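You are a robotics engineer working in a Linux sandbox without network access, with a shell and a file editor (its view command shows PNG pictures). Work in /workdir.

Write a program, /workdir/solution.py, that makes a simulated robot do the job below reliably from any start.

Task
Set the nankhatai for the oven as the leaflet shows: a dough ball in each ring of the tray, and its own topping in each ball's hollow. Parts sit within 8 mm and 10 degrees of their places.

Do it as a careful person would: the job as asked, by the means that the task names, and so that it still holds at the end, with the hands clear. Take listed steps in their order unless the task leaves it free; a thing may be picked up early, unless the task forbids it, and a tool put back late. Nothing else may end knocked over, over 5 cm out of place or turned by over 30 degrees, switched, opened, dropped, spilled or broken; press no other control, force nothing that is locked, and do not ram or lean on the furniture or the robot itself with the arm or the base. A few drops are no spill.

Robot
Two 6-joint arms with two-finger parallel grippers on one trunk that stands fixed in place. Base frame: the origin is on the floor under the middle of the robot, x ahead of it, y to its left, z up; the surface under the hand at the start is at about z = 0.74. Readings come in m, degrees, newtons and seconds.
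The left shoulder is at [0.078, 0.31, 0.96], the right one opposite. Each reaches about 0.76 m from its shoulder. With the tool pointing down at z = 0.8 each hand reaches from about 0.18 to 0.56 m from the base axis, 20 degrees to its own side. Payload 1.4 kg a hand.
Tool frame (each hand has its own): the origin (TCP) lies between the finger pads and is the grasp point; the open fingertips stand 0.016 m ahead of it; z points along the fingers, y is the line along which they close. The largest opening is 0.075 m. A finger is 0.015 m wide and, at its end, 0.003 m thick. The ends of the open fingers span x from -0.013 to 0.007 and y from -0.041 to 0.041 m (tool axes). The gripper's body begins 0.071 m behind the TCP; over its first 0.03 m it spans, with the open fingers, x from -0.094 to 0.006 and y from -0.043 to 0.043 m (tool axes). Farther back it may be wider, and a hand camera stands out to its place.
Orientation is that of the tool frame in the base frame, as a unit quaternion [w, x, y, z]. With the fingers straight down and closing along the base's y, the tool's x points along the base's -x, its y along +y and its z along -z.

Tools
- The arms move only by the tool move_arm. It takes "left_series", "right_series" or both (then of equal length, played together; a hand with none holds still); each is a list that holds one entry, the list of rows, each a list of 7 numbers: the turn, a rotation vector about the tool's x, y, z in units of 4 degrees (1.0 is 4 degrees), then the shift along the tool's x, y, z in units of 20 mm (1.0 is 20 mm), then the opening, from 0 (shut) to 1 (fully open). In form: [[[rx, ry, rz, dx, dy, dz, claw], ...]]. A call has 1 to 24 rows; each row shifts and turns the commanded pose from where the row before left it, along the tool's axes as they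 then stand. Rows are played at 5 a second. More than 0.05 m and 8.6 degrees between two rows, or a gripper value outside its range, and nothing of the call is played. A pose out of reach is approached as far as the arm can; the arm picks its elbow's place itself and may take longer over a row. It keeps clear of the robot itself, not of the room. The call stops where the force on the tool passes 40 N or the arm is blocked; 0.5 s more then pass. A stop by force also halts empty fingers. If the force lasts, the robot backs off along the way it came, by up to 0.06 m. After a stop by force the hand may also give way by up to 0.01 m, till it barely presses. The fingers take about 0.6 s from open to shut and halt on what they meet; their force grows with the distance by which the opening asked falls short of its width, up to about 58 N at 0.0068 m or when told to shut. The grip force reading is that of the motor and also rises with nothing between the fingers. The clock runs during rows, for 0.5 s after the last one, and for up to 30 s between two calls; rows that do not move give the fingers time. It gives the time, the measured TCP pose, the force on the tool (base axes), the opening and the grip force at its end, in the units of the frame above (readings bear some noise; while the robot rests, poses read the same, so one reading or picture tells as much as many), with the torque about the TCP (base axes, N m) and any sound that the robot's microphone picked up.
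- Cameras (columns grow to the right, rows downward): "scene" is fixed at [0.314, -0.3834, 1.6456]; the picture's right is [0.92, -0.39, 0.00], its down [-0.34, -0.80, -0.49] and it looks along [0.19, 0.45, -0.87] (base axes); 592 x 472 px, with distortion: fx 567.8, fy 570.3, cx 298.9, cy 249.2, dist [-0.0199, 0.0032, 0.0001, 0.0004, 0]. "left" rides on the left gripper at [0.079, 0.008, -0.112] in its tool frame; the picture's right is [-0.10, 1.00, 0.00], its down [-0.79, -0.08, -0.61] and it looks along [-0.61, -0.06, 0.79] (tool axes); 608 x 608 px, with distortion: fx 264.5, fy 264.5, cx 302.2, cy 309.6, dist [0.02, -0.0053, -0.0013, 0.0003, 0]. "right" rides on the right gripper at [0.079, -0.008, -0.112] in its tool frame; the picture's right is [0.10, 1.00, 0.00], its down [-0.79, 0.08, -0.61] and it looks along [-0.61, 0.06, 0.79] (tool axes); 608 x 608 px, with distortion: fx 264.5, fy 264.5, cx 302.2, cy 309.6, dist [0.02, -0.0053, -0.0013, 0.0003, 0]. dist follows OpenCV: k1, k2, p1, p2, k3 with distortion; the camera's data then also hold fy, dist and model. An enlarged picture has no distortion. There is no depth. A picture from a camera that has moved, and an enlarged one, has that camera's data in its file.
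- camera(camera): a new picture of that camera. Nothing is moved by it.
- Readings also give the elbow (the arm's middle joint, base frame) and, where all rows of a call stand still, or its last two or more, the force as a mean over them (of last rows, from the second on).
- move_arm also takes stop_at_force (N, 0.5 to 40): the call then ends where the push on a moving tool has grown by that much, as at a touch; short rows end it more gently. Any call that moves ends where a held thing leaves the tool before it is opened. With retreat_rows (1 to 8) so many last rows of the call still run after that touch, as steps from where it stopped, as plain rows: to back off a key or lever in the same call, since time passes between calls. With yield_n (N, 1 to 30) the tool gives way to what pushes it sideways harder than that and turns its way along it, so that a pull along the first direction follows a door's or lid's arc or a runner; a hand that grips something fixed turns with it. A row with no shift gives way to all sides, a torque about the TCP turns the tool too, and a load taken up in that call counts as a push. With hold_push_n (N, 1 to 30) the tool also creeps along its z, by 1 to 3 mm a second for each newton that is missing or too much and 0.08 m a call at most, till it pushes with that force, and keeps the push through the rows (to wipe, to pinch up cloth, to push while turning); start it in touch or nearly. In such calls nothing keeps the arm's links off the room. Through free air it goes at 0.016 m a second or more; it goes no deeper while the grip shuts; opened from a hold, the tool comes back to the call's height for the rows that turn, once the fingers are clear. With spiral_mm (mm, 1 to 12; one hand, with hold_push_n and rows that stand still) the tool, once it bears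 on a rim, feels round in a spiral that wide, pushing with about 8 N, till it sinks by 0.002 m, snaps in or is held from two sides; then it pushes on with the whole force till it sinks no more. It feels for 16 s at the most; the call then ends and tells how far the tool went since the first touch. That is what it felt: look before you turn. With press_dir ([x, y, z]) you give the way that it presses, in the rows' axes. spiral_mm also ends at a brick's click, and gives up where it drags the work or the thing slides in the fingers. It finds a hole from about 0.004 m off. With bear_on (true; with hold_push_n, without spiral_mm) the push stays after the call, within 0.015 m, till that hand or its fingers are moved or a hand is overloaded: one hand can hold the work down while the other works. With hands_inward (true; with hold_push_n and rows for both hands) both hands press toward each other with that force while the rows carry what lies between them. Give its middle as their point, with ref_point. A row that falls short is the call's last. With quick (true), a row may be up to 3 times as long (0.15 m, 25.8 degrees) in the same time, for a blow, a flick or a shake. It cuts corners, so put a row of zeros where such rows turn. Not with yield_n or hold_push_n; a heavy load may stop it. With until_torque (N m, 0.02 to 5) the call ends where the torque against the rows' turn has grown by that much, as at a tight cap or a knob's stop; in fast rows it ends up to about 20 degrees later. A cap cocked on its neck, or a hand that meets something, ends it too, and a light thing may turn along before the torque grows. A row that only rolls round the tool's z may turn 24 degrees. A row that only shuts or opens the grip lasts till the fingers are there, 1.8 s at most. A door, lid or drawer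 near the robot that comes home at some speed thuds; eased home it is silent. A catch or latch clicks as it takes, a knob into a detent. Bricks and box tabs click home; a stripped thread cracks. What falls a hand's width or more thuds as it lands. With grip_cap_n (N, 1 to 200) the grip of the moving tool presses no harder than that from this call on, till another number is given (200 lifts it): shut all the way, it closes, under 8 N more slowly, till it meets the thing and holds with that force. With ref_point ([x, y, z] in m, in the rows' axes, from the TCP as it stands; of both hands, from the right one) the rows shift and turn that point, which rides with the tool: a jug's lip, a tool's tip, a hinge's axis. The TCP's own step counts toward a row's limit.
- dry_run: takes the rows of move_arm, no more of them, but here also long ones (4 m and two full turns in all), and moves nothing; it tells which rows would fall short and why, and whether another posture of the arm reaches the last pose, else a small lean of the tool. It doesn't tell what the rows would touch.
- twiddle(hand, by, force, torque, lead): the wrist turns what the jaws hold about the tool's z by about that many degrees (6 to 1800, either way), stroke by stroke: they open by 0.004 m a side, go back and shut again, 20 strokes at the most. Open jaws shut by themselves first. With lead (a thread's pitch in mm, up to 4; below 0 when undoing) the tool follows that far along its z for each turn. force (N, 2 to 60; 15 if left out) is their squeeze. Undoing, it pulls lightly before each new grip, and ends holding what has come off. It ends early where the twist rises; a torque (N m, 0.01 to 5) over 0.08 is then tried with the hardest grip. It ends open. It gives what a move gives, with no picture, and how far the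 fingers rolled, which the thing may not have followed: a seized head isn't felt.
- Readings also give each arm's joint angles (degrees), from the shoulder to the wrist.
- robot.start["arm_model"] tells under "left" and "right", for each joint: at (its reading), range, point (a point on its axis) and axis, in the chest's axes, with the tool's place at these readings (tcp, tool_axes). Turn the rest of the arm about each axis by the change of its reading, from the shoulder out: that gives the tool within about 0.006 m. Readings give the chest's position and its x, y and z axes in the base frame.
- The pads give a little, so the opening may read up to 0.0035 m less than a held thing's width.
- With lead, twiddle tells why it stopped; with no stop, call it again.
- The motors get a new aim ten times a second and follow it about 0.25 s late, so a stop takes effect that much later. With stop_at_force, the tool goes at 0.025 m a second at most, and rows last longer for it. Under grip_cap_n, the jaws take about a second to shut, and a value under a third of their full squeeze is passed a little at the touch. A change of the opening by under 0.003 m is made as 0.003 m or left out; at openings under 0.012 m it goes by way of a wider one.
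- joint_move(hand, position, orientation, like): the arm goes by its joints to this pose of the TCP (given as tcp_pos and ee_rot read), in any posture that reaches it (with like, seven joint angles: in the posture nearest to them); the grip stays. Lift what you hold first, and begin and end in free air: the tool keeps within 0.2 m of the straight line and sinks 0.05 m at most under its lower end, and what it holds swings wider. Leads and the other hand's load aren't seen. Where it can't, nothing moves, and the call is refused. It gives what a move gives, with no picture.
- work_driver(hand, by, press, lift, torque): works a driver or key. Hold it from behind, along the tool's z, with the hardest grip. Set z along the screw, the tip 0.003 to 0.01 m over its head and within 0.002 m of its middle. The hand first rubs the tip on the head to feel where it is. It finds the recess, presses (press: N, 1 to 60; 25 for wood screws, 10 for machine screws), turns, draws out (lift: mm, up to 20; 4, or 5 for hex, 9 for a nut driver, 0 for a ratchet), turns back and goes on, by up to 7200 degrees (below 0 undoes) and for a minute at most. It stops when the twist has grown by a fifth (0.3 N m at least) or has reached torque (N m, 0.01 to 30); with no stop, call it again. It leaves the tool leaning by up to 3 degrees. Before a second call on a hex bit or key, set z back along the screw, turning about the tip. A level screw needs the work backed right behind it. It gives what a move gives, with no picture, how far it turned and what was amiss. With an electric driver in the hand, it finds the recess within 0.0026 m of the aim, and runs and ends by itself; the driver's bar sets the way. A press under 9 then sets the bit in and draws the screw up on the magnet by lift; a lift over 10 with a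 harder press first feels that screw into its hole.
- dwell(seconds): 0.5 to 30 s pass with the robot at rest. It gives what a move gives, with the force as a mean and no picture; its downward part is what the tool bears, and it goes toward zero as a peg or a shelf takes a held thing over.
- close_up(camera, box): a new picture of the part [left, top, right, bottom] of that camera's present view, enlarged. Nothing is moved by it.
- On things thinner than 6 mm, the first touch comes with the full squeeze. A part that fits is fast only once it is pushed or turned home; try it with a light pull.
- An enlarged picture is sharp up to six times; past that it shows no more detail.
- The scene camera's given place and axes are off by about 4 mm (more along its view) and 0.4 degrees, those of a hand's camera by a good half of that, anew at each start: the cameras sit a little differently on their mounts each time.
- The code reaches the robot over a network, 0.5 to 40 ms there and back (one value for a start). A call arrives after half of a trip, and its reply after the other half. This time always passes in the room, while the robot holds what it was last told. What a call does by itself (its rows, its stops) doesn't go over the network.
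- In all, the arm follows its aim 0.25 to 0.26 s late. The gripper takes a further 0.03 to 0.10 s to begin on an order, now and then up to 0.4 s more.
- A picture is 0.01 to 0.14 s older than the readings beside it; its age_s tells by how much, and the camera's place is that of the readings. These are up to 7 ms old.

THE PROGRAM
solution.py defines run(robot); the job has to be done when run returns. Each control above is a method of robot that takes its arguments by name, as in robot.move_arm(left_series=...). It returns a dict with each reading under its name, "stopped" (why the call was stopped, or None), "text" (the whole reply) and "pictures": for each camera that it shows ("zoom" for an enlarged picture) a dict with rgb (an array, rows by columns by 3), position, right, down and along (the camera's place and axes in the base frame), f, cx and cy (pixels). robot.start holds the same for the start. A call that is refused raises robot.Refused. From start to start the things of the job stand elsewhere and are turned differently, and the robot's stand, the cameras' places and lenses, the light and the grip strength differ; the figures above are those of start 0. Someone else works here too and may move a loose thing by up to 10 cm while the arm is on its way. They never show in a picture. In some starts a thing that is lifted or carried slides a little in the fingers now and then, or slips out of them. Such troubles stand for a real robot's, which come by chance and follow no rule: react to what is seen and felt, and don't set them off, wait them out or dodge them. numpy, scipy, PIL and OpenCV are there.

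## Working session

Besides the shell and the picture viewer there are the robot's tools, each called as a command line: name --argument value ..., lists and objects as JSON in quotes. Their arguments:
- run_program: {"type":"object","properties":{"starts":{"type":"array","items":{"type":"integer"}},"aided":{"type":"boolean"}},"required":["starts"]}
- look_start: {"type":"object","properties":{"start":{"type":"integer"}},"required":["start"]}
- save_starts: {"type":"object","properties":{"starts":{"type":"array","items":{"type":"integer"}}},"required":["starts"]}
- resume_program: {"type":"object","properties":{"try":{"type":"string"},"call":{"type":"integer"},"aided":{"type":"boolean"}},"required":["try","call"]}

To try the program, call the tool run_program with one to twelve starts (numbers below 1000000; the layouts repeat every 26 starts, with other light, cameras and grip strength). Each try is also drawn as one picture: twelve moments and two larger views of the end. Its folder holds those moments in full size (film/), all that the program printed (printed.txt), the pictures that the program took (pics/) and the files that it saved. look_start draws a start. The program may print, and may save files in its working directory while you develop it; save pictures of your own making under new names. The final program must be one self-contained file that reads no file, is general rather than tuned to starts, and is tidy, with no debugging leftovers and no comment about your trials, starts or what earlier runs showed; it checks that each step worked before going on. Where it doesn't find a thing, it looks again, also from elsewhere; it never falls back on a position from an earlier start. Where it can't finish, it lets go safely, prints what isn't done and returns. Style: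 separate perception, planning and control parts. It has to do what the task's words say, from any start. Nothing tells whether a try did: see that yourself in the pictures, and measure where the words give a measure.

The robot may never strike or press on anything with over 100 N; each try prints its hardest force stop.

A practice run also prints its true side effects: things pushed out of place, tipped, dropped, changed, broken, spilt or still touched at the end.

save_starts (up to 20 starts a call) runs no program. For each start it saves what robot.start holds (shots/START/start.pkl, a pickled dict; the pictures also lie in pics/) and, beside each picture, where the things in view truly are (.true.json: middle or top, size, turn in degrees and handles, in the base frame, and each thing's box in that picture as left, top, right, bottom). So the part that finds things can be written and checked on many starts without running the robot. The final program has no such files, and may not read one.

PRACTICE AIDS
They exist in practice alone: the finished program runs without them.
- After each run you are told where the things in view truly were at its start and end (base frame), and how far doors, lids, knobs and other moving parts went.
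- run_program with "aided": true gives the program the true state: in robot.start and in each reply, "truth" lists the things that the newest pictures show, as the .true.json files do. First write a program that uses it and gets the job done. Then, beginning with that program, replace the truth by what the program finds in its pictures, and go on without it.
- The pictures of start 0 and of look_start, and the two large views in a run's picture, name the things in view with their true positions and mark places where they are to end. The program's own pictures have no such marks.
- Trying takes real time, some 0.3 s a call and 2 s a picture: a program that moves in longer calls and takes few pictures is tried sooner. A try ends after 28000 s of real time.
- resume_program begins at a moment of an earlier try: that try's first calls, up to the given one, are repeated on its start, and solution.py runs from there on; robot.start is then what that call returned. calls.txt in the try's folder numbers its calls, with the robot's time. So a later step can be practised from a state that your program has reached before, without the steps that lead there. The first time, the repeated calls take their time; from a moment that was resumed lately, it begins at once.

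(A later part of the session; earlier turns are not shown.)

View /workdir/viz/a.png

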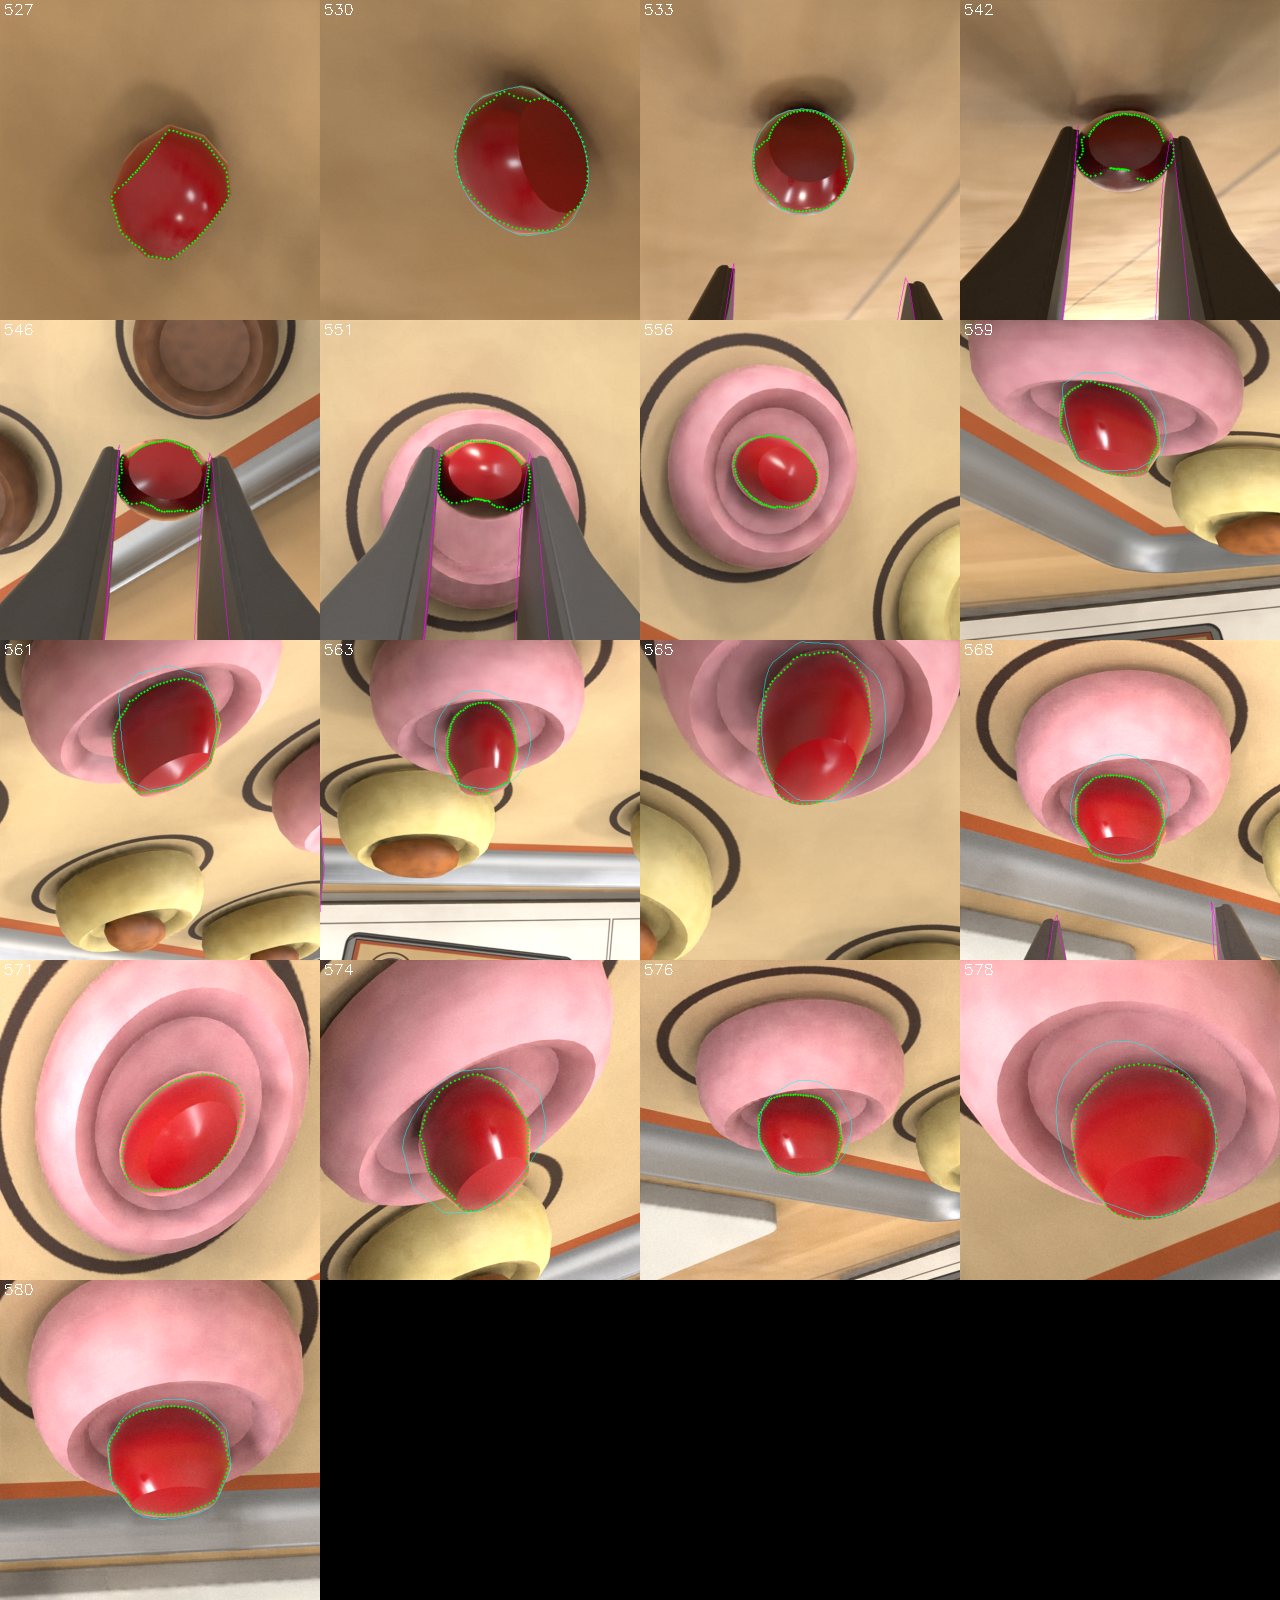

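```bash
cd /workdir; wc -l src/*.py; cat src/h_job.py
```

```text
   120 src/a_base.py
    78 src/b_shapes.py
   129 src/c_model.py
   208 src/d_percept.py
   269 src/d_percept2.py
   150 src/d_percept3.py
   226 src/e_world.py
   137 src/f_plan.py
   297 src/f_plan2.py
   182 src/g_control.py
   449 src/h_job.py
  2245 total


# ======================================================================================
# The job
# ======================================================================================

RESTS = {"left": frame(hand_rotation(35 * DEG, 0), [0.25, 0.45, 0.88]),
         "right": frame(hand_rotation(-5 * DEG, 0), [0.28, -0.32, 0.88])}
SURVEY_LINES = np.array([0.37, 0.21, 0.0, -0.2, -0.34, -0.48])      # to the left of the tray's middle
CALIBRATION_VIEWS = 10
MOST_TRIES = 24         # moves of one part before the next step is begun without it
MOST_TIME = 7200        # seconds after which no further move is begun
SHORT_MOVE = 0.1        # over which a part is carried low, without a look from above
CLEAR_LEAD = 10         # of a fit that leaves no doubt about how a part lies
# What a part's pose in the fingers may be off by, along and about the tool's axes.
JUST_TAKEN = (MM * np.array([0.3, 1.5, 0.3]), DEG * np.array([2, 1, 2]))
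UNCHANGED = (0.2 * MM, 0.3 * DEG)
SLID = (MM * np.array([4, 0.3, 4]), DEG * np.array([1, 20, 1]))


class Unfinished(Exception):
    """The job cannot go on."""


class TrayMoved(Exception):
    """The tray is no longer where it was measured."""


class Scout:
    """Moves the cameras about to find out where things are. One arm is out at a time; the other rests."""

    def __init__(self, robot):
        self.robot = robot
        self.rng = np.random.default_rng(0)
        self.arms = {side: Arm(robot, side) for side in RESTS}
        self.out = set(RESTS)
        self.unknown_terrain = Terrain(CLUTTER_Z + 5 * MM)
        self.world = None

    def terrain(self):
        return self.world.terrain() if self.world else self.unknown_terrain

    def park(self, keep=None):
        for side in sorted(self.out - {keep}):
            if self.arms[side].travel(RESTS[side], self.terrain(), OPEN):
                self.out.discard(side)

    def arm(self, side):
        self.park(keep=side)
        self.out.add(side)
        return self.arms[side]

    def arm_near(self, point):
        ways = {side: length(point - arm.model.foot) - 0.08 * (side in self.out) for side, arm in self.arms.items()}
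        return self.arm(min(ways, key=ways.get))

    def look_over(self, arm, centre, radius, terrain):
        """Takes the camera to where it looks down on a patch of the table, if there is such a place."""
        loaded = len(arm.load) > 0
        opening = arm.opening if loaded else OPEN
        pose = plan_overview(arm.model, arm.joints, centre, radius, terrain, self.rng, opening, arm.load)
        if pose is not None:
            arm.travel(pose, terrain, None if loaded else OPEN)

    def locate_tray(self):
        """The tray's pose, from the scene camera or from a hand; the hands see it better once they are calibrated."""
        for side in ("left", "right", "left", "right", None) if self.world else (None, None, "left", "right"):
            if side:
                middle = self.world.tray[:3, 3] if self.world else np.array([0.52, 0.13, LINER_Z])
                self.look_over(self.arm(side), middle, 0.22, self.unknown_terrain)
                picture = self.arms[side].picture()
            else:
                self.park()
                picture = Picture(self.robot.camera(camera="scene")["pictures"]["scene"])
            tray = find_tray(picture)
            if tray is not None:
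                return tray
        raise Unfinished("the tray was not found")

    def calibrate(self, arm, tray):
        """Measures an arm's errors and its camera's colour cast on the rings of the tray. Whether that worked."""
        model = arm.model = ArmModel(arm.side)
        tints = []
        for _ in range(2 * CALIBRATION_VIEWS):
            pose = plan_calibration_view(model, arm.joints, tray, self.unknown_terrain, self.rng)
            if pose is None:
                continue
            arm.travel(pose, self.unknown_terrain, OPEN)
            picture = arm.picture()
            sighting = sight_camera(picture, tray)
            if sighting:
                model.learn(arm.joints, arm.play, *sighting)
                picture.pose, centres = sighting[0], apply(tray, RINGS)
                seen = in_sight(model.mount, apply(inverse(arm.pose), centres))
                tints += list(tint(picture.sample(centres[None])[0, seen]))
            if len(model.sightings) == CALIBRATION_VIEWS:
                arm.cast = np.median(tints, 0)
                break
        sound = len(model.sightings) == CALIBRATION_VIEWS and model.is_sound()
        if not sound:
            arm.model = ArmModel(arm.side)
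        return sound

    def prepare(self):
        """Calibrates both arms on a tray that stays where it is meanwhile, and surveys the table."""
        tray = self.locate_tray()
        for _ in range(5):
            sound = all(self.calibrate(self.arm(side), tray) for side in self.arms)
            before, tray = tray, self.locate_tray()
            if sound and is_same_tray(tray, before):
                return self.survey(before)
        raise Unfinished("the arms could not be calibrated on the tray")

    def survey(self, tray, wide=False):
        """Looks over the tray and the boards beside it, or over all the table in reach, and maps what is there."""
        across = np.arange(0.66, -0.45, -0.13) if wide else np.maximum(tray[1, 3] + SURVEY_LINES, -0.42)
        ahead = np.array([0.3, 0.45, 0.6]) + self.rng.uniform(-0.03, 0.03) if wide else np.array([0.4, 0.61])
        views = []
        for number, y in enumerate(across):
            for x in ahead[::(-1) ** number]:
                centre = np.array([x, y, BOARD_Z])
                arm = self.arm_near(centre)
                self.look_over(arm, centre, 0.12, self.unknown_terrain)
                views.append(arm.view())
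        world = self.world or World()
        world.arrange(tray, *map_table(views, tray))
        world.mirages.clear()
        world.observe(*views)
        self.world = world

    def glance(self, arm):
        """Takes in what a camera sees from where it is."""
        view = arm.view()
        if has_moved(view.picture, self.world.tray):
            raise TrayMoved
        self.world.observe(view)

    def follow_tray(self):
        """Measures the tray anew. If it has moved, so may everything on it and next to it."""
        tray = self.locate_tray()
        if not is_same_tray(tray, self.world.tray):
            self.world.parts.clear()
            self.survey(tray)

    def look_closely(self, arm, part, earlier=()):
        """Takes the camera to where it sees a part well, from another side than the earlier ones. Whether it did."""
        pose = plan_close_look(arm.model, arm.joints, part, earlier, self.world, self.rng)
        return pose is not None and arm.travel(pose, self.terrain(), OPEN)

    def outline(self, arm, part, centre):
        """What can be trusted of the outline of a part that is expected at this place, or None."""
        outline = arm.outline(part.kind, centre)
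        return outline and self.world.trim(outline, part)

    def inspect(self, part):
        """Measures a part from close by and from several sides. One that is not there is forgotten."""
        arm, outlines, ways, fit = self.arm_near(part.centre), [], [], None
        part.exact = False
        for _ in range(5):
            if not self.look_closely(arm, part, ways):
                continue
            ways.append(unit(arm.camera_pose[:3, 3] - part.centre))
            outline = self.outline(arm, part, part.centre)
            if len(ways) == 1 or outline is None:
                self.glance(arm)
                if part not in self.world.parts:
                    return
            if outline is None:
                if len(ways) > 1 and not outlines:
                    break
                continue
            outlines.append(outline)
            if len(outlines) > 1:
                trial = fit_part(part.shape, outlines[-3:], part.pose)
                if trial.matches and not self.world.floats(part, trial.pose):
                    fit, eye = trial, outline.eye
                    if fit.lead > CLEAR_LEAD:
                        break
        if fit:
            self.world.record(part, fit.pose, eye)
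        else:
            self.world.parts.remove(part)
            self.world.mirages.append(part)

    def remeasure(self, arm, part):
        """Where a measured part shows from the camera's present place; None if it is not as it was."""
        outline = self.outline(arm, part, part.centre)
        pose = outline and refit_part(part.shape, outline, part.pose, pose_doubt(1.5 * MM, 1.5 * DEG))
        if pose is None or lies_differently(part.shape, pose, part.pose) > 6 * DEG:
            return None
        return frame(part.pose[:3, :3], pose[:3, 3]) if length(pose[:3, 3] - part.centre) < 3.5 * MM else None

    def review(self):
        """Looks once more at every part on the tray, and measures anew whatever has changed."""
        for ring in range(len(RINGS)):
            centre = apply(self.world.tray, RINGS[ring])
            parts = [part for part in self.world.parts if length((part.centre - centre)[:2]) < RING_RADIUS]
            if parts:
                arm = self.arm_near(centre)
                self.look_closely(arm, max(parts, key=lambda part: part.centre[2]))
                self.glance(arm)
                for part in [part for part in parts if not part.exact or self.remeasure(arm, part) is None]:
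                    if part in self.world.parts:
                        self.inspect(part)


class Transfer:
    """Carries out one move of a part, and checks each stage of it."""

    def __init__(self, scout, part, move):
        self.scout, self.world, self.part, self.move = scout, scout.world, part, move
        self.arm = scout.arm(move.side)
        self.source = None      # while the fingers are shut on the part: the tool's pose at which it was taken

    def run(self):
        """Whether the part was taken and set down. In any case the hand ends empty and clear of the table."""
        try:
            return self.take() and self.deliver()
        finally:
            self.back_out()

    def take(self):
        """Shuts the fingers on the part, if that is still as it was measured."""
        arm, part, grasp, terrain = self.arm, self.part, self.move.grasp, self.world.terrain()
        hover = hover_over(part.pose @ grasp.holds, terrain, hand_points(grasp.openings))
        seen = self.scout.remeasure(arm, part) if arm.travel(hover, terrain, grasp.openings) else None
        part.exact = False
        bound = (1.5 if part.shape is BALL else 0.8) * MM
        if seen is None or not arm.settle(seen @ grasp.holds, max(bound, MM), bound, 1.2 * MM):
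            return False
        if not self.pinch():
            return False
        self.source = arm.pose
        self.world.parts.remove(part)
        line = self.source[:3, 1]
        self.hold(shifted(seen, line * (line @ (self.source[:3, 3] - seen[:3, 3]))))
        self.measure_hold(JUST_TAKEN)
        return True

    def pinch(self):
        """Shuts the fingers just so far that they bear on the part. Whether they do; dough is too soft to tell."""
        arm, part, grasp = self.arm, self.part, self.move.grasp
        squeeze = part.shape.squeeze * (1 - 0.4 * grasp.holds[2, 1] ** 2)       # flat faces give less
        for tighter in MM * np.arange(3) + MM * (part.shape is BALL and part.failures > 1):
            arm.set_opening(grasp.widths - squeeze - tighter)
            if part.shape is BALL or arm.grip_force > 0.5:
                return True
            arm.set_opening(grasp.openings)
        return False

    def hold(self, pose):
        self.move = replace(self.move, grasp=replace(self.move.grasp, holds=inverse(pose) @ self.arm.pose))
        self.arm.load = apply(inverse(self.move.grasp.holds), self.part.shape.dots)

    def held_pose(self):
        return self.arm.pose @ inverse(self.move.grasp.holds)

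    def measure_hold(self, spreads=UNCHANGED):
        """Whether the part is in the fingers. Measures how it sits there: nearly as expected, or else slid."""
        arm, part, expected = self.arm, self.part, self.held_pose()
        outline = self.scout.outline(arm, part, expected[:3, 3])
        if outline and part.shape is not CHERRY:    # between the fingers its rim is too faint to be measured
            blurred = self.world.blends_in(part.kind, expected[:3, 3], outline.eye)
            for trial in [spreads] if blurred else [spreads, SLID]:
                pose = refit_part(part.shape, outline, expected, pose_doubt(*trial, arm.pose[:3, :3]))
                if pose is not None:
                    self.hold(pose)
                    return True
        return arm.grip_force > 1.5 or bool(outline and outline.offset(expected[:3, 3]) < part.shape.radius / 2 + MM)

    def deliver(self):
        """Carries the part to its setting, sees that both are as expected, and lets go."""
        arm, world = self.arm, self.world
        for _ in range(4):
            arm.rise(world.terrain())
            if length(self.move.release[:3, 3] - arm.pose[:3, 3]) > SHORT_MOVE:
                self.scout.look_over(arm, self.move.setting[:3, 3], 0.06, world.terrain())
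                if not self.check():
                    return False
            terrain = world.terrain()
            arm.travel(hover_over(self.move.release, terrain, hand_points(arm.opening, arm.load)), terrain)
            if not self.check():
                return False
            off = difference(arm.pose, self.move.release)
            if length(off[:2]) < 15 * MM and length(off[3:]) < 15 * DEG and self.set_down():
                return True
        return False

    def check(self):
        """Looks at the table and the fingers and adapts the move to both. Whether it can go on."""
        self.scout.glance(self.arm)
        move = self.measure_hold() and adapt_move(self.arm.model, self.world, self.part, self.move, self.scout.rng)
        self.move = move or self.move
        return bool(move)

    def set_down(self):
        """Lowers the part the last of the way and lets go, if it gets to its setting."""
        sideways = 3 * MM if self.move.ring is None else 1.5 * MM if self.part.shape is BALL else MM
        arrived = self.arm.settle(self.move.release, sideways, 1.2 * MM, DROP)
        if arrived:
            self.let_go(self.held_pose())
        return arrived

    def let_go(self, pose):
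        """Opens the fingers; the part is expected at this pose."""
        self.part.pose = pose
        self.world.parts.append(self.part)
        self.source, self.arm.load = None, NO_LOAD
        self.arm.set_opening(max(self.arm.opening, self.move.grasp.widths) + 2 * RELEASE_GAP)

    def back_out(self):
        """Puts a part that is still held back where it was, and lifts the open hand."""
        arm, terrain = self.arm, self.world.terrain()
        if self.source is not None:
            arm.rise(terrain)
            held = self.measure_hold()
            arm.travel(hover_over(self.source, terrain, hand_points(arm.opening, arm.load)), terrain)
            if held and self.measure_hold():
                arm.settle(shifted(self.source, DROP * UP), 1.5 * MM, 1.2 * MM, DROP)
            self.let_go(self.part.pose)
        arm.rise(self.world.terrain())


class Twist(Transfer):
    """Turns a ball just clear of the liner, so that the nut on it stays put."""

    def deliver(self):
        self.move.release = shifted(self.move.setting @ self.move.grasp.holds, DROP * UP)
        return any(self.set_down() for _ in range(3))


class Job:
    def __init__(self, robot):
        self.scout = Scout(robot)

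    @property
    def world(self):
        return self.scout.world

    def run(self):
        """Goes through the leaflet's steps and looks at the result; again if something is then missing."""
        self.scout.prepare()
        for _ in range(3):
            for _ in range(12):
                try:
                    for kind in ROWS:
                        self.fill_row(kind)
                    self.scout.review()
                    break
                except TrayMoved:
                    self.scout.follow_tray()
            if not self.missing():
                return

    def missing(self):
        """How many parts of each kind are not in their places."""
        parts = self.world.parts if self.world else []
        placed = Counter(part.kind for part in parts if self.world.ring_of(part) is not None)
        return Counter(dict.fromkeys(ROWS, 3)) - placed

    def fill_row(self, kind):
        """Does one step of the leaflet."""
        world, searches = self.world, 0
        for part in world.parts:
            if part.kind == kind:
                part.tries = 0
        for _ in range(6 * MOST_TRIES):
            if max(arm.clock for arm in self.scout.arms.values()) > MOST_TIME:
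                raise Unfinished("the job takes too long")
            places = world.open_places(kind)
            loose = [part for part in world.parts
                     if part.kind == kind and part.tries < MOST_TRIES and world.ring_of(part) is None]
            if not places or (not loose and searches == 2):
                return
            if not loose:
                self.scout.survey(world.tray, wide=searches > 0)
                searches += 1
                continue
            part = min(loose, key=lambda part: (part.tries // 5, not part.exact, -min(part.score, 0.9), part.centre[0]))
            if part.exact:
                self.advance(part, places)
            else:
                self.scout.inspect(part)

    def advance(self, part, places):
        """Takes a part one move nearer to one of these places, or clears the way for that."""
        world, part.tries = self.world, part.tries + 1
        world.forget_riders(part)
        blockers = {ring: world.crowding(part, place[:3, 3]) for ring, place in places.items()}
        free = {ring: place for ring, place in places.items() if not blockers[ring]}
        if not free:
            return self.clear_away(blockers[min(blockers)][0])
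        move, ball = self.plan(plan_move, part, free), world.carrier(part)
        if ball and not part.shape.is_round and (move is None or move.ring is None or move.grasp.risks > 0.6):
            angle = wanted_twist(world.tray, ball, part)
            twist = self.plan(plan_twist, ball, part, angle) if angle else None
            if twist:
                return self.twist(ball, part, twist)
        move, neighbours = self.or_freeing(move, part), world.crowding(part, part.centre, 40 * MM)
        if move is None and neighbours and part.tries % 3 != 1:
            return self.clear_away(neighbours[part.tries // 3 % len(neighbours)])
        self.transfer(part, move)
        ball = world.ball_beside(part) if part.failures % 4 == 3 else None
        if ball:    # the topping is cleared away before the ball can go back
            self.clear_away(ball)
            self.fill_row(ball.kind)

    def or_freeing(self, move, part):
        """A planned move, or one that only frees the part if its grasp is doubtful and that one's is better."""
        doubt = move.grasp.risks + 0.3 * part.failures if move else np.inf
        freeing = self.plan(plan_freeing, part) if doubt > 0.9 else None
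        return freeing if freeing and freeing.grasp.risks + STEP_RISK < doubt else move

    def plan(self, planner, *arguments):
        return planner([arm.model for arm in self.scout.arms.values()], self.world, *arguments, self.scout.rng)

    def transfer(self, part, move):
        """Makes a move, if there is one, and looks where the part then is."""
        part.failures = 0 if move and Transfer(self.scout, part, move).run() else part.failures + 1
        if part.failures in (2, 5):     # a board may have been pushed
            self.scout.survey(self.world.tray)
        if part in self.world.parts:
            self.scout.inspect(part)

    def twist(self, ball, nut, move):
        nut.exact = False
        Twist(self.scout, ball, move).run()
        for part in (ball, nut):
            if part in self.world.parts:
                self.scout.inspect(part)

    def clear_away(self, part):
        """Sets a part that is in the way down on a free spot, once it has been seen from close by."""
        if part.exact:
            self.world.forget_riders(part)
            self.transfer(part, self.or_freeing(self.plan(plan_move, part, {}), part))
        else:
            self.scout.inspect(part)


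def run(robot):
    job = Job(robot)
    try:
        job.run()
    except (Unfinished, robot.Refused) as reason:
        print(f"stopped early: {reason}")
    job.scout.park()
    missing = ", ".join(f"{count} {kind}" for kind, count in job.missing().items())
    print(f"not in place: {missing}" if missing else "all parts are in place")
```

```bash
cd /workdir; cat src/g_control.py; cat src/b_shapes.py
```

```text
# ======================================================================================
# Control
# ======================================================================================

ROW_TURN, ROW_SHIFT, MOST_ROWS = 4 * DEG, 20 * MM, 24
JOINT_FRICTION = DEG * np.array([0.2, 0.7, 0.35, 0.25, 0.28, 0.22])     # by how much a sliding joint trails its aim
LAST_STRETCH = DEG * np.array([0, 1.5, -1.6, 0.95, 0, 0])       # a short way down on which no lifting joint sticks
MOST_DROOP = 2.5 * DEG
DRIVES, OPENINGS = MM * np.array([[5, 10, 80], [0, 10, 80]])    # nearly shut, the fingers outrun their drive
TOUCH = 2.8                 # newtons of upward force that tell that the hand has come down on something
SLIP = "left the tool"      # in the reason for a stop when a held thing seems to slip; on soft things it may be untrue
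SHORT = "out of reach"      # in a reply when the arm has only come near a row's pose


class Arm:
    """Moves one arm so that its fingers really get where they are sent, and works its camera."""

    def __init__(self, robot, side):
        self.robot, self.side = robot, side
        self.model = ArmModel(side)
        self.play = np.zeros(6)             # which side of its gear play each joint lies on
        self.way = np.zeros(6)              # which way each joint was last driven
        self.droop = np.zeros(6)            # reading less aim, apart from friction
        self.adrift = False                 # whether the robot's commanded pose may differ from the aim
        self.claw = 1.0
        self.load = NO_LOAD
        self.cast = None
        self.joints = None
        self._lens = Picture(robot.start["pictures"][side])
        self._read(robot.start)
        self.aim = self.joints

    @property
    def pose(self):
        return self.model.tool_pose(self.joints, self.play)

    @property
    def camera_pose(self):
        return self.model.camera_pose(self.joints, self.play)

    def picture(self):
        return Picture(self.robot.camera(camera=self.side)["pictures"][self.side], self.camera_pose, self.cast)

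    def view(self):
        return TableView(self.picture(), self.model.mount, self.opening, self.load)

    def outline(self, kind, centre):
        """The outline of a part that shows near this place in an enlarged picture, or None."""
        self._lens.pose = self.camera_pose
        pixels = self._lens.project(centre + (SHAPES[kind].radius + 10 * MM) * np.vstack([np.eye(3), -np.eye(3)]))
        middle, size = self._lens.project(centre), self._lens.rgb.shape[0]
        half = np.clip(abs(pixels - middle).max(), size / 12, size / 2)
        middle = np.clip(middle, half, size - half)
        reply = self.robot.close_up(camera=self.side, box=[int(edge) for edge in np.r_[middle - half, middle + half]])
        return trace_outline(Picture(reply["pictures"]["zoom"], self.camera_pose, self.cast), kind, centre)

    def set_opening(self, opening):
        """Sets the fingers in one stroke. Their drive goes by whole millimetres and makes up for any rest with a hard
        squeeze, so it is asked for a little less than a whole number of them."""
        for _ in range(3):
            drives = np.interp(self.opening, OPENINGS, DRIVES) + MM * np.arange(-80, 80)
            drive = drives[abs(np.interp(drives, DRIVES, OPENINGS) - opening).argmin()]
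            self.claw = float(np.clip(np.interp(drive + 0.25 * MM, DRIVES, OPENINGS) / OPEN, 0, 1))
            self._send([self.aim])
            if abs(self.opening - opening) < 3 * MM:
                break

    def travel(self, goal, terrain, opening=None):
        """Goes to a pose over everything on the table, and changes the opening on the way. Whether it got there."""
        points = hand_points(self.opening, self.load)
        if opening is not None:
            self.claw = float(min(opening / OPEN, 1))
            points = np.vstack([points, finger_points(opening)])
        arrived = self._follow(lambda detour: plan_travel(self.model, self.pose, goal, terrain, points, detour))
        if arrived and self.adrift:
            self._anchor()
        return arrived

    def rise(self, terrain):
        """Goes straight up until the hand is free to travel."""
        goal = hover_over(self.pose, terrain, hand_points(self.opening, self.load))
        return self._follow(lambda _: plan_glide(self.model, self.pose, goal, self.play), still=0)

    def settle(self, goal, sideways, above, below):
        """Brings the fingertips down to a pose, again and again until they are within slowly widening bounds."""
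        target, droop, high = apply(goal, FINGERTIP), self.droop, np.inf
        for slack in np.linspace(1, 2, 8):
            joints = self.model.joints_for(goal, self.play)
            if abs(joints[0] - self.joints[0]) < 0.3 * DEG:     # the wrist makes small steps sideways better
                joints[0] = self.joints[0]
            tips = apply(self.model.tool_pose(joints + 1e-4 * np.eye(6) * [0, 1, 1, 1, 1, 0], self.play), FINGERTIP)
            slopes = (tips - tips[0]).T / 1e-4
            steer = np.linalg.pinv(slopes, 0.01)
            joints = joints + steer @ (target - tips[0])
            stretch = LAST_STRETCH - steer @ (slopes @ LAST_STRETCH + 6 * MM * UP)
            path = plan_glide(self.model, self.pose, self.model.tool_pose(joints - stretch, self.play), self.play)
            stop = self._drive([*path[:-1], joints - stretch, joints - stretch, joints - stretch / 2, joints])
            if stop and (len(self.load) or SLIP not in stop):
                break
            miss = apply(self.pose, FINGERTIP) - target
            if length(miss[:2]) < slack * sideways and -below < miss[2] / slack < above:
                return True
            if miss[2] > 3 * MM and miss[2] > 0.8 * high > 2 * MM and self.lift > TOUCH:
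                break
            high = miss[2]
        self.droop = droop
        return False

    def _follow(self, plan, still=2):
        """Drives along a planned way in free air; plans again after a slip, and one detour after another stop."""
        detour = False
        for _ in range(12):
            stop = self._drive(plan(detour), still)
            if not stop:
                return True
            if SLIP not in stop:
                if detour:
                    break
                detour = True
        return False

    def _drive(self, path, still=2):
        """Drives the joint readings along a path, aiming ahead of each by its friction. Gives the reason for a stop."""
        before, aim, aims = self.joints, self.aim, []
        driven = np.zeros(6, bool)
        for joints in path:
            moving = abs(joints - before) > 0.06 * DEG
            self.way = np.where(moving, np.sign(joints - before), self.way)
            lead = JOINT_FRICTION * self.way - self.droop
            aim = np.where(moving, np.clip(joints + lead, *JOINT_LIMITS), aim)
            before, driven = np.where(moving, aim - lead, before), driven | moving
            aims.append(aim)
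        stop = self._send(aims + [aim] * still)
        if still and not stop:
            lag = driven * (self.joints - before)
            self.adrift |= abs(lag).max() > 3 * DEG
            self.droop = np.clip(self.droop + 0.35 * lag, -MOST_DROOP, MOST_DROOP)
        return stop

    def _send(self, aims):
        """Plays the rows that take the commanded pose through these joint aims. Gives the reason for a stop."""
        rows, pose = [], self.model.forward(self.aim)
        for goal in self.model.forward(np.array(aims)):
            extent = difference(pose, goal)
            parts = int(max(length(extent[:3]) / 0.045, length(extent[3:]) / (8 * DEG))) + 1
            for _ in range(parts):
                shift, twist = (extent / parts).reshape(2, 3) @ pose[:3, :3]
                rows.append([*map(float, twist / ROW_TURN), *map(float, shift / ROW_SHIFT), self.claw])
                pose = nudged(pose, extent / parts)
        for first in range(0, len(rows), MOST_ROWS):
            reply = self.robot.move_arm(**{self.side + "_series": [rows[first:first + MOST_ROWS]]})
            self._read(reply)
            if reply["stopped"] or SHORT in reply["text"]:
                self.aim, self.adrift = self.joints - (0 if reply["stopped"] else self.droop), True
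                return reply["stopped"] or SHORT
        self.aim = aims[-1]
        return None

    def _anchor(self):
        """Rows only add to the commanded pose, which a stop changes. This sets it to the aim outright."""
        pose = self.model.forward(self.aim)
        *xyz, w = Rotation.from_matrix(pose[:3, :3]).as_quat().tolist()
        with suppress(self.robot.Refused):
            reply = self.robot.joint_move(hand=self.side, position=pose[:3, 3].tolist(), orientation=[w, *xyz],
                                          like=np.insert(self.aim / DEG, 2, 0).tolist())
            self._read(reply)
            self.adrift = bool(reply["stopped"])

    def _read(self, reply):
        """Takes in a reply; the tool's pose refines the coarsely rounded joint angles."""
        joints = DEG * np.array(reply[self.side + "_joint angles"], float)[[0, 1, 3, 4, 5, 6]]
        w, *xyz = reply[self.side + "_ee_rot"]
        read = frame(Rotation.from_quat([*xyz, w]).as_matrix(), reply[self.side + "_tcp_pos"])
        pose, weights = self.model.forward(joints), np.array([5, 5, 5, 0.8, 0.8, 0.8])
        slopes = (difference(pose, self.model.forward(joints + 1e-4 * np.eye(6))) * weights).T / 1e-4
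        joints = joints + np.linalg.solve(slopes.T @ slopes + np.eye(6), slopes.T @ (difference(pose, read) * weights))
        if self.joints is not None:
            self.play = np.clip(self.play + (joints - self.joints) / GEAR_PLAY, -1, 1)
        self.joints, self.clock, self.lift = joints, reply["clock"], reply[self.side + "_wrist_force"][2]
        self.opening, self.grip_force = reply[self.side + "_grip_width"], reply[self.side + "_grip_force"]


# ======================================================================================
# Known shapes, and what the leaflet asks for
# ======================================================================================

TABLE_Z, LINER_Z, BOARD_Z, RIM_Z, CLUTTER_Z = 0.740, 0.744, 0.748, 0.753, 0.785
TRAY_SIZE, FLOOR_SIZE, LINER_SIZE = np.array([[0.29, 0.24], [0.278, 0.228], [0.2644, 0.2152]])
RING_RADIUS = 0.0249
# Ring centres in the tray's frame, far row first; x runs along the rows, to the right.
RINGS = np.array([[0.08505 * column, 0.06805 * row, 0.0] for row in (1, 0, -1) for column in (-1, 0, 1)])
# The leaflet's steps: what goes into which row. Nuts lie along the row, narrow end to the right.
ROWS = {"cardamom": 0, "rose": 1, "cocoa": 2, "almond": 0, "cherry": 1, "pistachio": 2}
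MOST_SHIFT, MOST_TURN = 8 * MM, 10 * DEG


@dataclass(eq=False)
class Shape:
    """A part as a stack of level rings round its middle, right way up; x points to a nut's narrow end."""

    rings: np.ndarray           # ring, corner, coordinate
    is_round: bool
    grip_axes: list             # lines along which it can be pinched: direction, angle it may be off by, risk
    squeeze: float              # by how much the fingers fall short of its width to hold it without a dent
    softness: float = 1e-4      # by what share a grip may change its width

    def __post_init__(self):
        self.corners = self.rings.reshape(-1, 3)
        self.radius = length(self.corners).max()
        self.height = np.ptp(self.corners[:, 2])
        levels, areas = self.rings.mean(1), self.rings[..., :2].var(1).sum(1)
        self.centre_of_mass = np.average(levels, 0, areas * np.convolve(np.diff(levels[:, 2]), [1, 1]))
        closed = np.concatenate([self.rings[:1] * [0, 0, 1], self.rings, self.rings[-1:] * [0, 0, 1]])
        closed = np.concatenate([closed, closed[:, :1]], 1)
        self.skin = cv2.resize(closed, (20 * int(self.radius / MM), 24 * len(closed))).reshape(-1, 3)
        self.dots = np.vstack([self.corners, self.skin[::len(self.skin) // 200 | 1]])


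def turned_rings(profile, corners):
    spokes = heading(np.linspace(0, 2 * np.pi, corners, endpoint=False))
    return MM * np.array([radius * spokes + z * UP for radius, z in profile])


def nut_rings(size, taper):
    x, y, _ = heading(np.linspace(0, 2 * np.pi, 20, endpoint=False)).T
    y = y * (1 - taper * x)
    levels = [(0.54, -1), (0.868, -0.69), (1, -0.19), (0.932, 0.4), (0.652, 0.836), (0.24, 1)]
    return MM * np.array(size) / 2 * [np.column_stack([s * x, s * y / y.max(), z + 0 * x]) for s, z in levels]


def nut_axes(lengthwise_risk):
    return [(axis, 8 * DEG, risk) for axis, risk in zip(np.eye(3), (lengthwise_risk, 0.0, 0.0))]


ALL_ROUND = [(axis, 4 * DEG, 0.0) for axis in heading(np.linspace(0, np.pi, 24, endpoint=False))]
ROUND_THE_WAIST = [(axis, 4 * DEG, 0.15) for axis in turn(0, DEG * np.array([22, 45, 68, 112, 135, 158])) @ UP]
BALL = Shape(turned_rings([(17, -8.5), (19.7, -6.7), (20.7, -2.65), (20.3, 2.35), (18.5, 6.4), (15.9, 8.5),
                           (12.5, 5.5)], 48), True, ALL_ROUND, 3.3 * MM, 0.035)
HOLLOW_FLOOR = 5.5 * MM * UP
CHERRY = Shape(turned_rings([(6.9, -7), (9, -3.95), (9, 1.05), (6.35, 5.55), (2.25, 7)], 24),
               True, ALL_ROUND + 4 * [(UP, 4 * DEG, 0.0)], 0.9 * MM)
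# The cherry's two sharp edges: radius, height, and how steeply the faces on either side of it look up.
CHERRY_CREASES = [(6.9 * MM, -7 * MM, -90 * DEG, -35 * DEG), (6.35 * MM, 5.55 * MM, 30 * DEG, 71 * DEG)]
ALMOND = Shape(nut_rings((23.4, 13.85, 8.9), 0.28), False, nut_axes(0.15), 1.5 * MM)
PISTACHIO = Shape(nut_rings((20.2, 11.45, 10.0), 0.105), False, 4 * nut_axes(0.6) + ROUND_THE_WAIST, 1.3 * MM)
SHAPES = {"cardamom": BALL, "rose": BALL, "cocoa": BALL, "almond": ALMOND, "cherry": CHERRY, "pistachio": PISTACHIO}

# Each material's colours, as a stretch of (log red/green, log green/blue) counted from the liner's.
TINTS = {"liner": [(-0.01, -0.02), (0.03, 0.04)], "wood": [(0.04, -0.02), (0.15, 0.18)],
         "grey": [(-0.14, -0.27), (-0.04, -0.11)], "blue": [(-0.47, -0.55), (-0.32, -0.47)],
         "cardamom": [(-0.10, 0.05), (0.03, 0.30)], "rose": [(0.17, -0.30), (0.36, -0.29)],
         "cocoa": [(0.13, -0.11), (0.30, 0.12)], "almond": [(0.29, 0.12), (0.39, 0.40)],
         "cherry": [(0.60, -0.20), (1.60, -0.33)], "pistachio": [(-0.17, 0.36), (-0.27, 0.75)]}
BROWNS = {"almond", "cocoa"}    # their colours overlap, so size tells them apart


def same_colour(name):
    return BROWNS if name in BROWNS else {name}
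```

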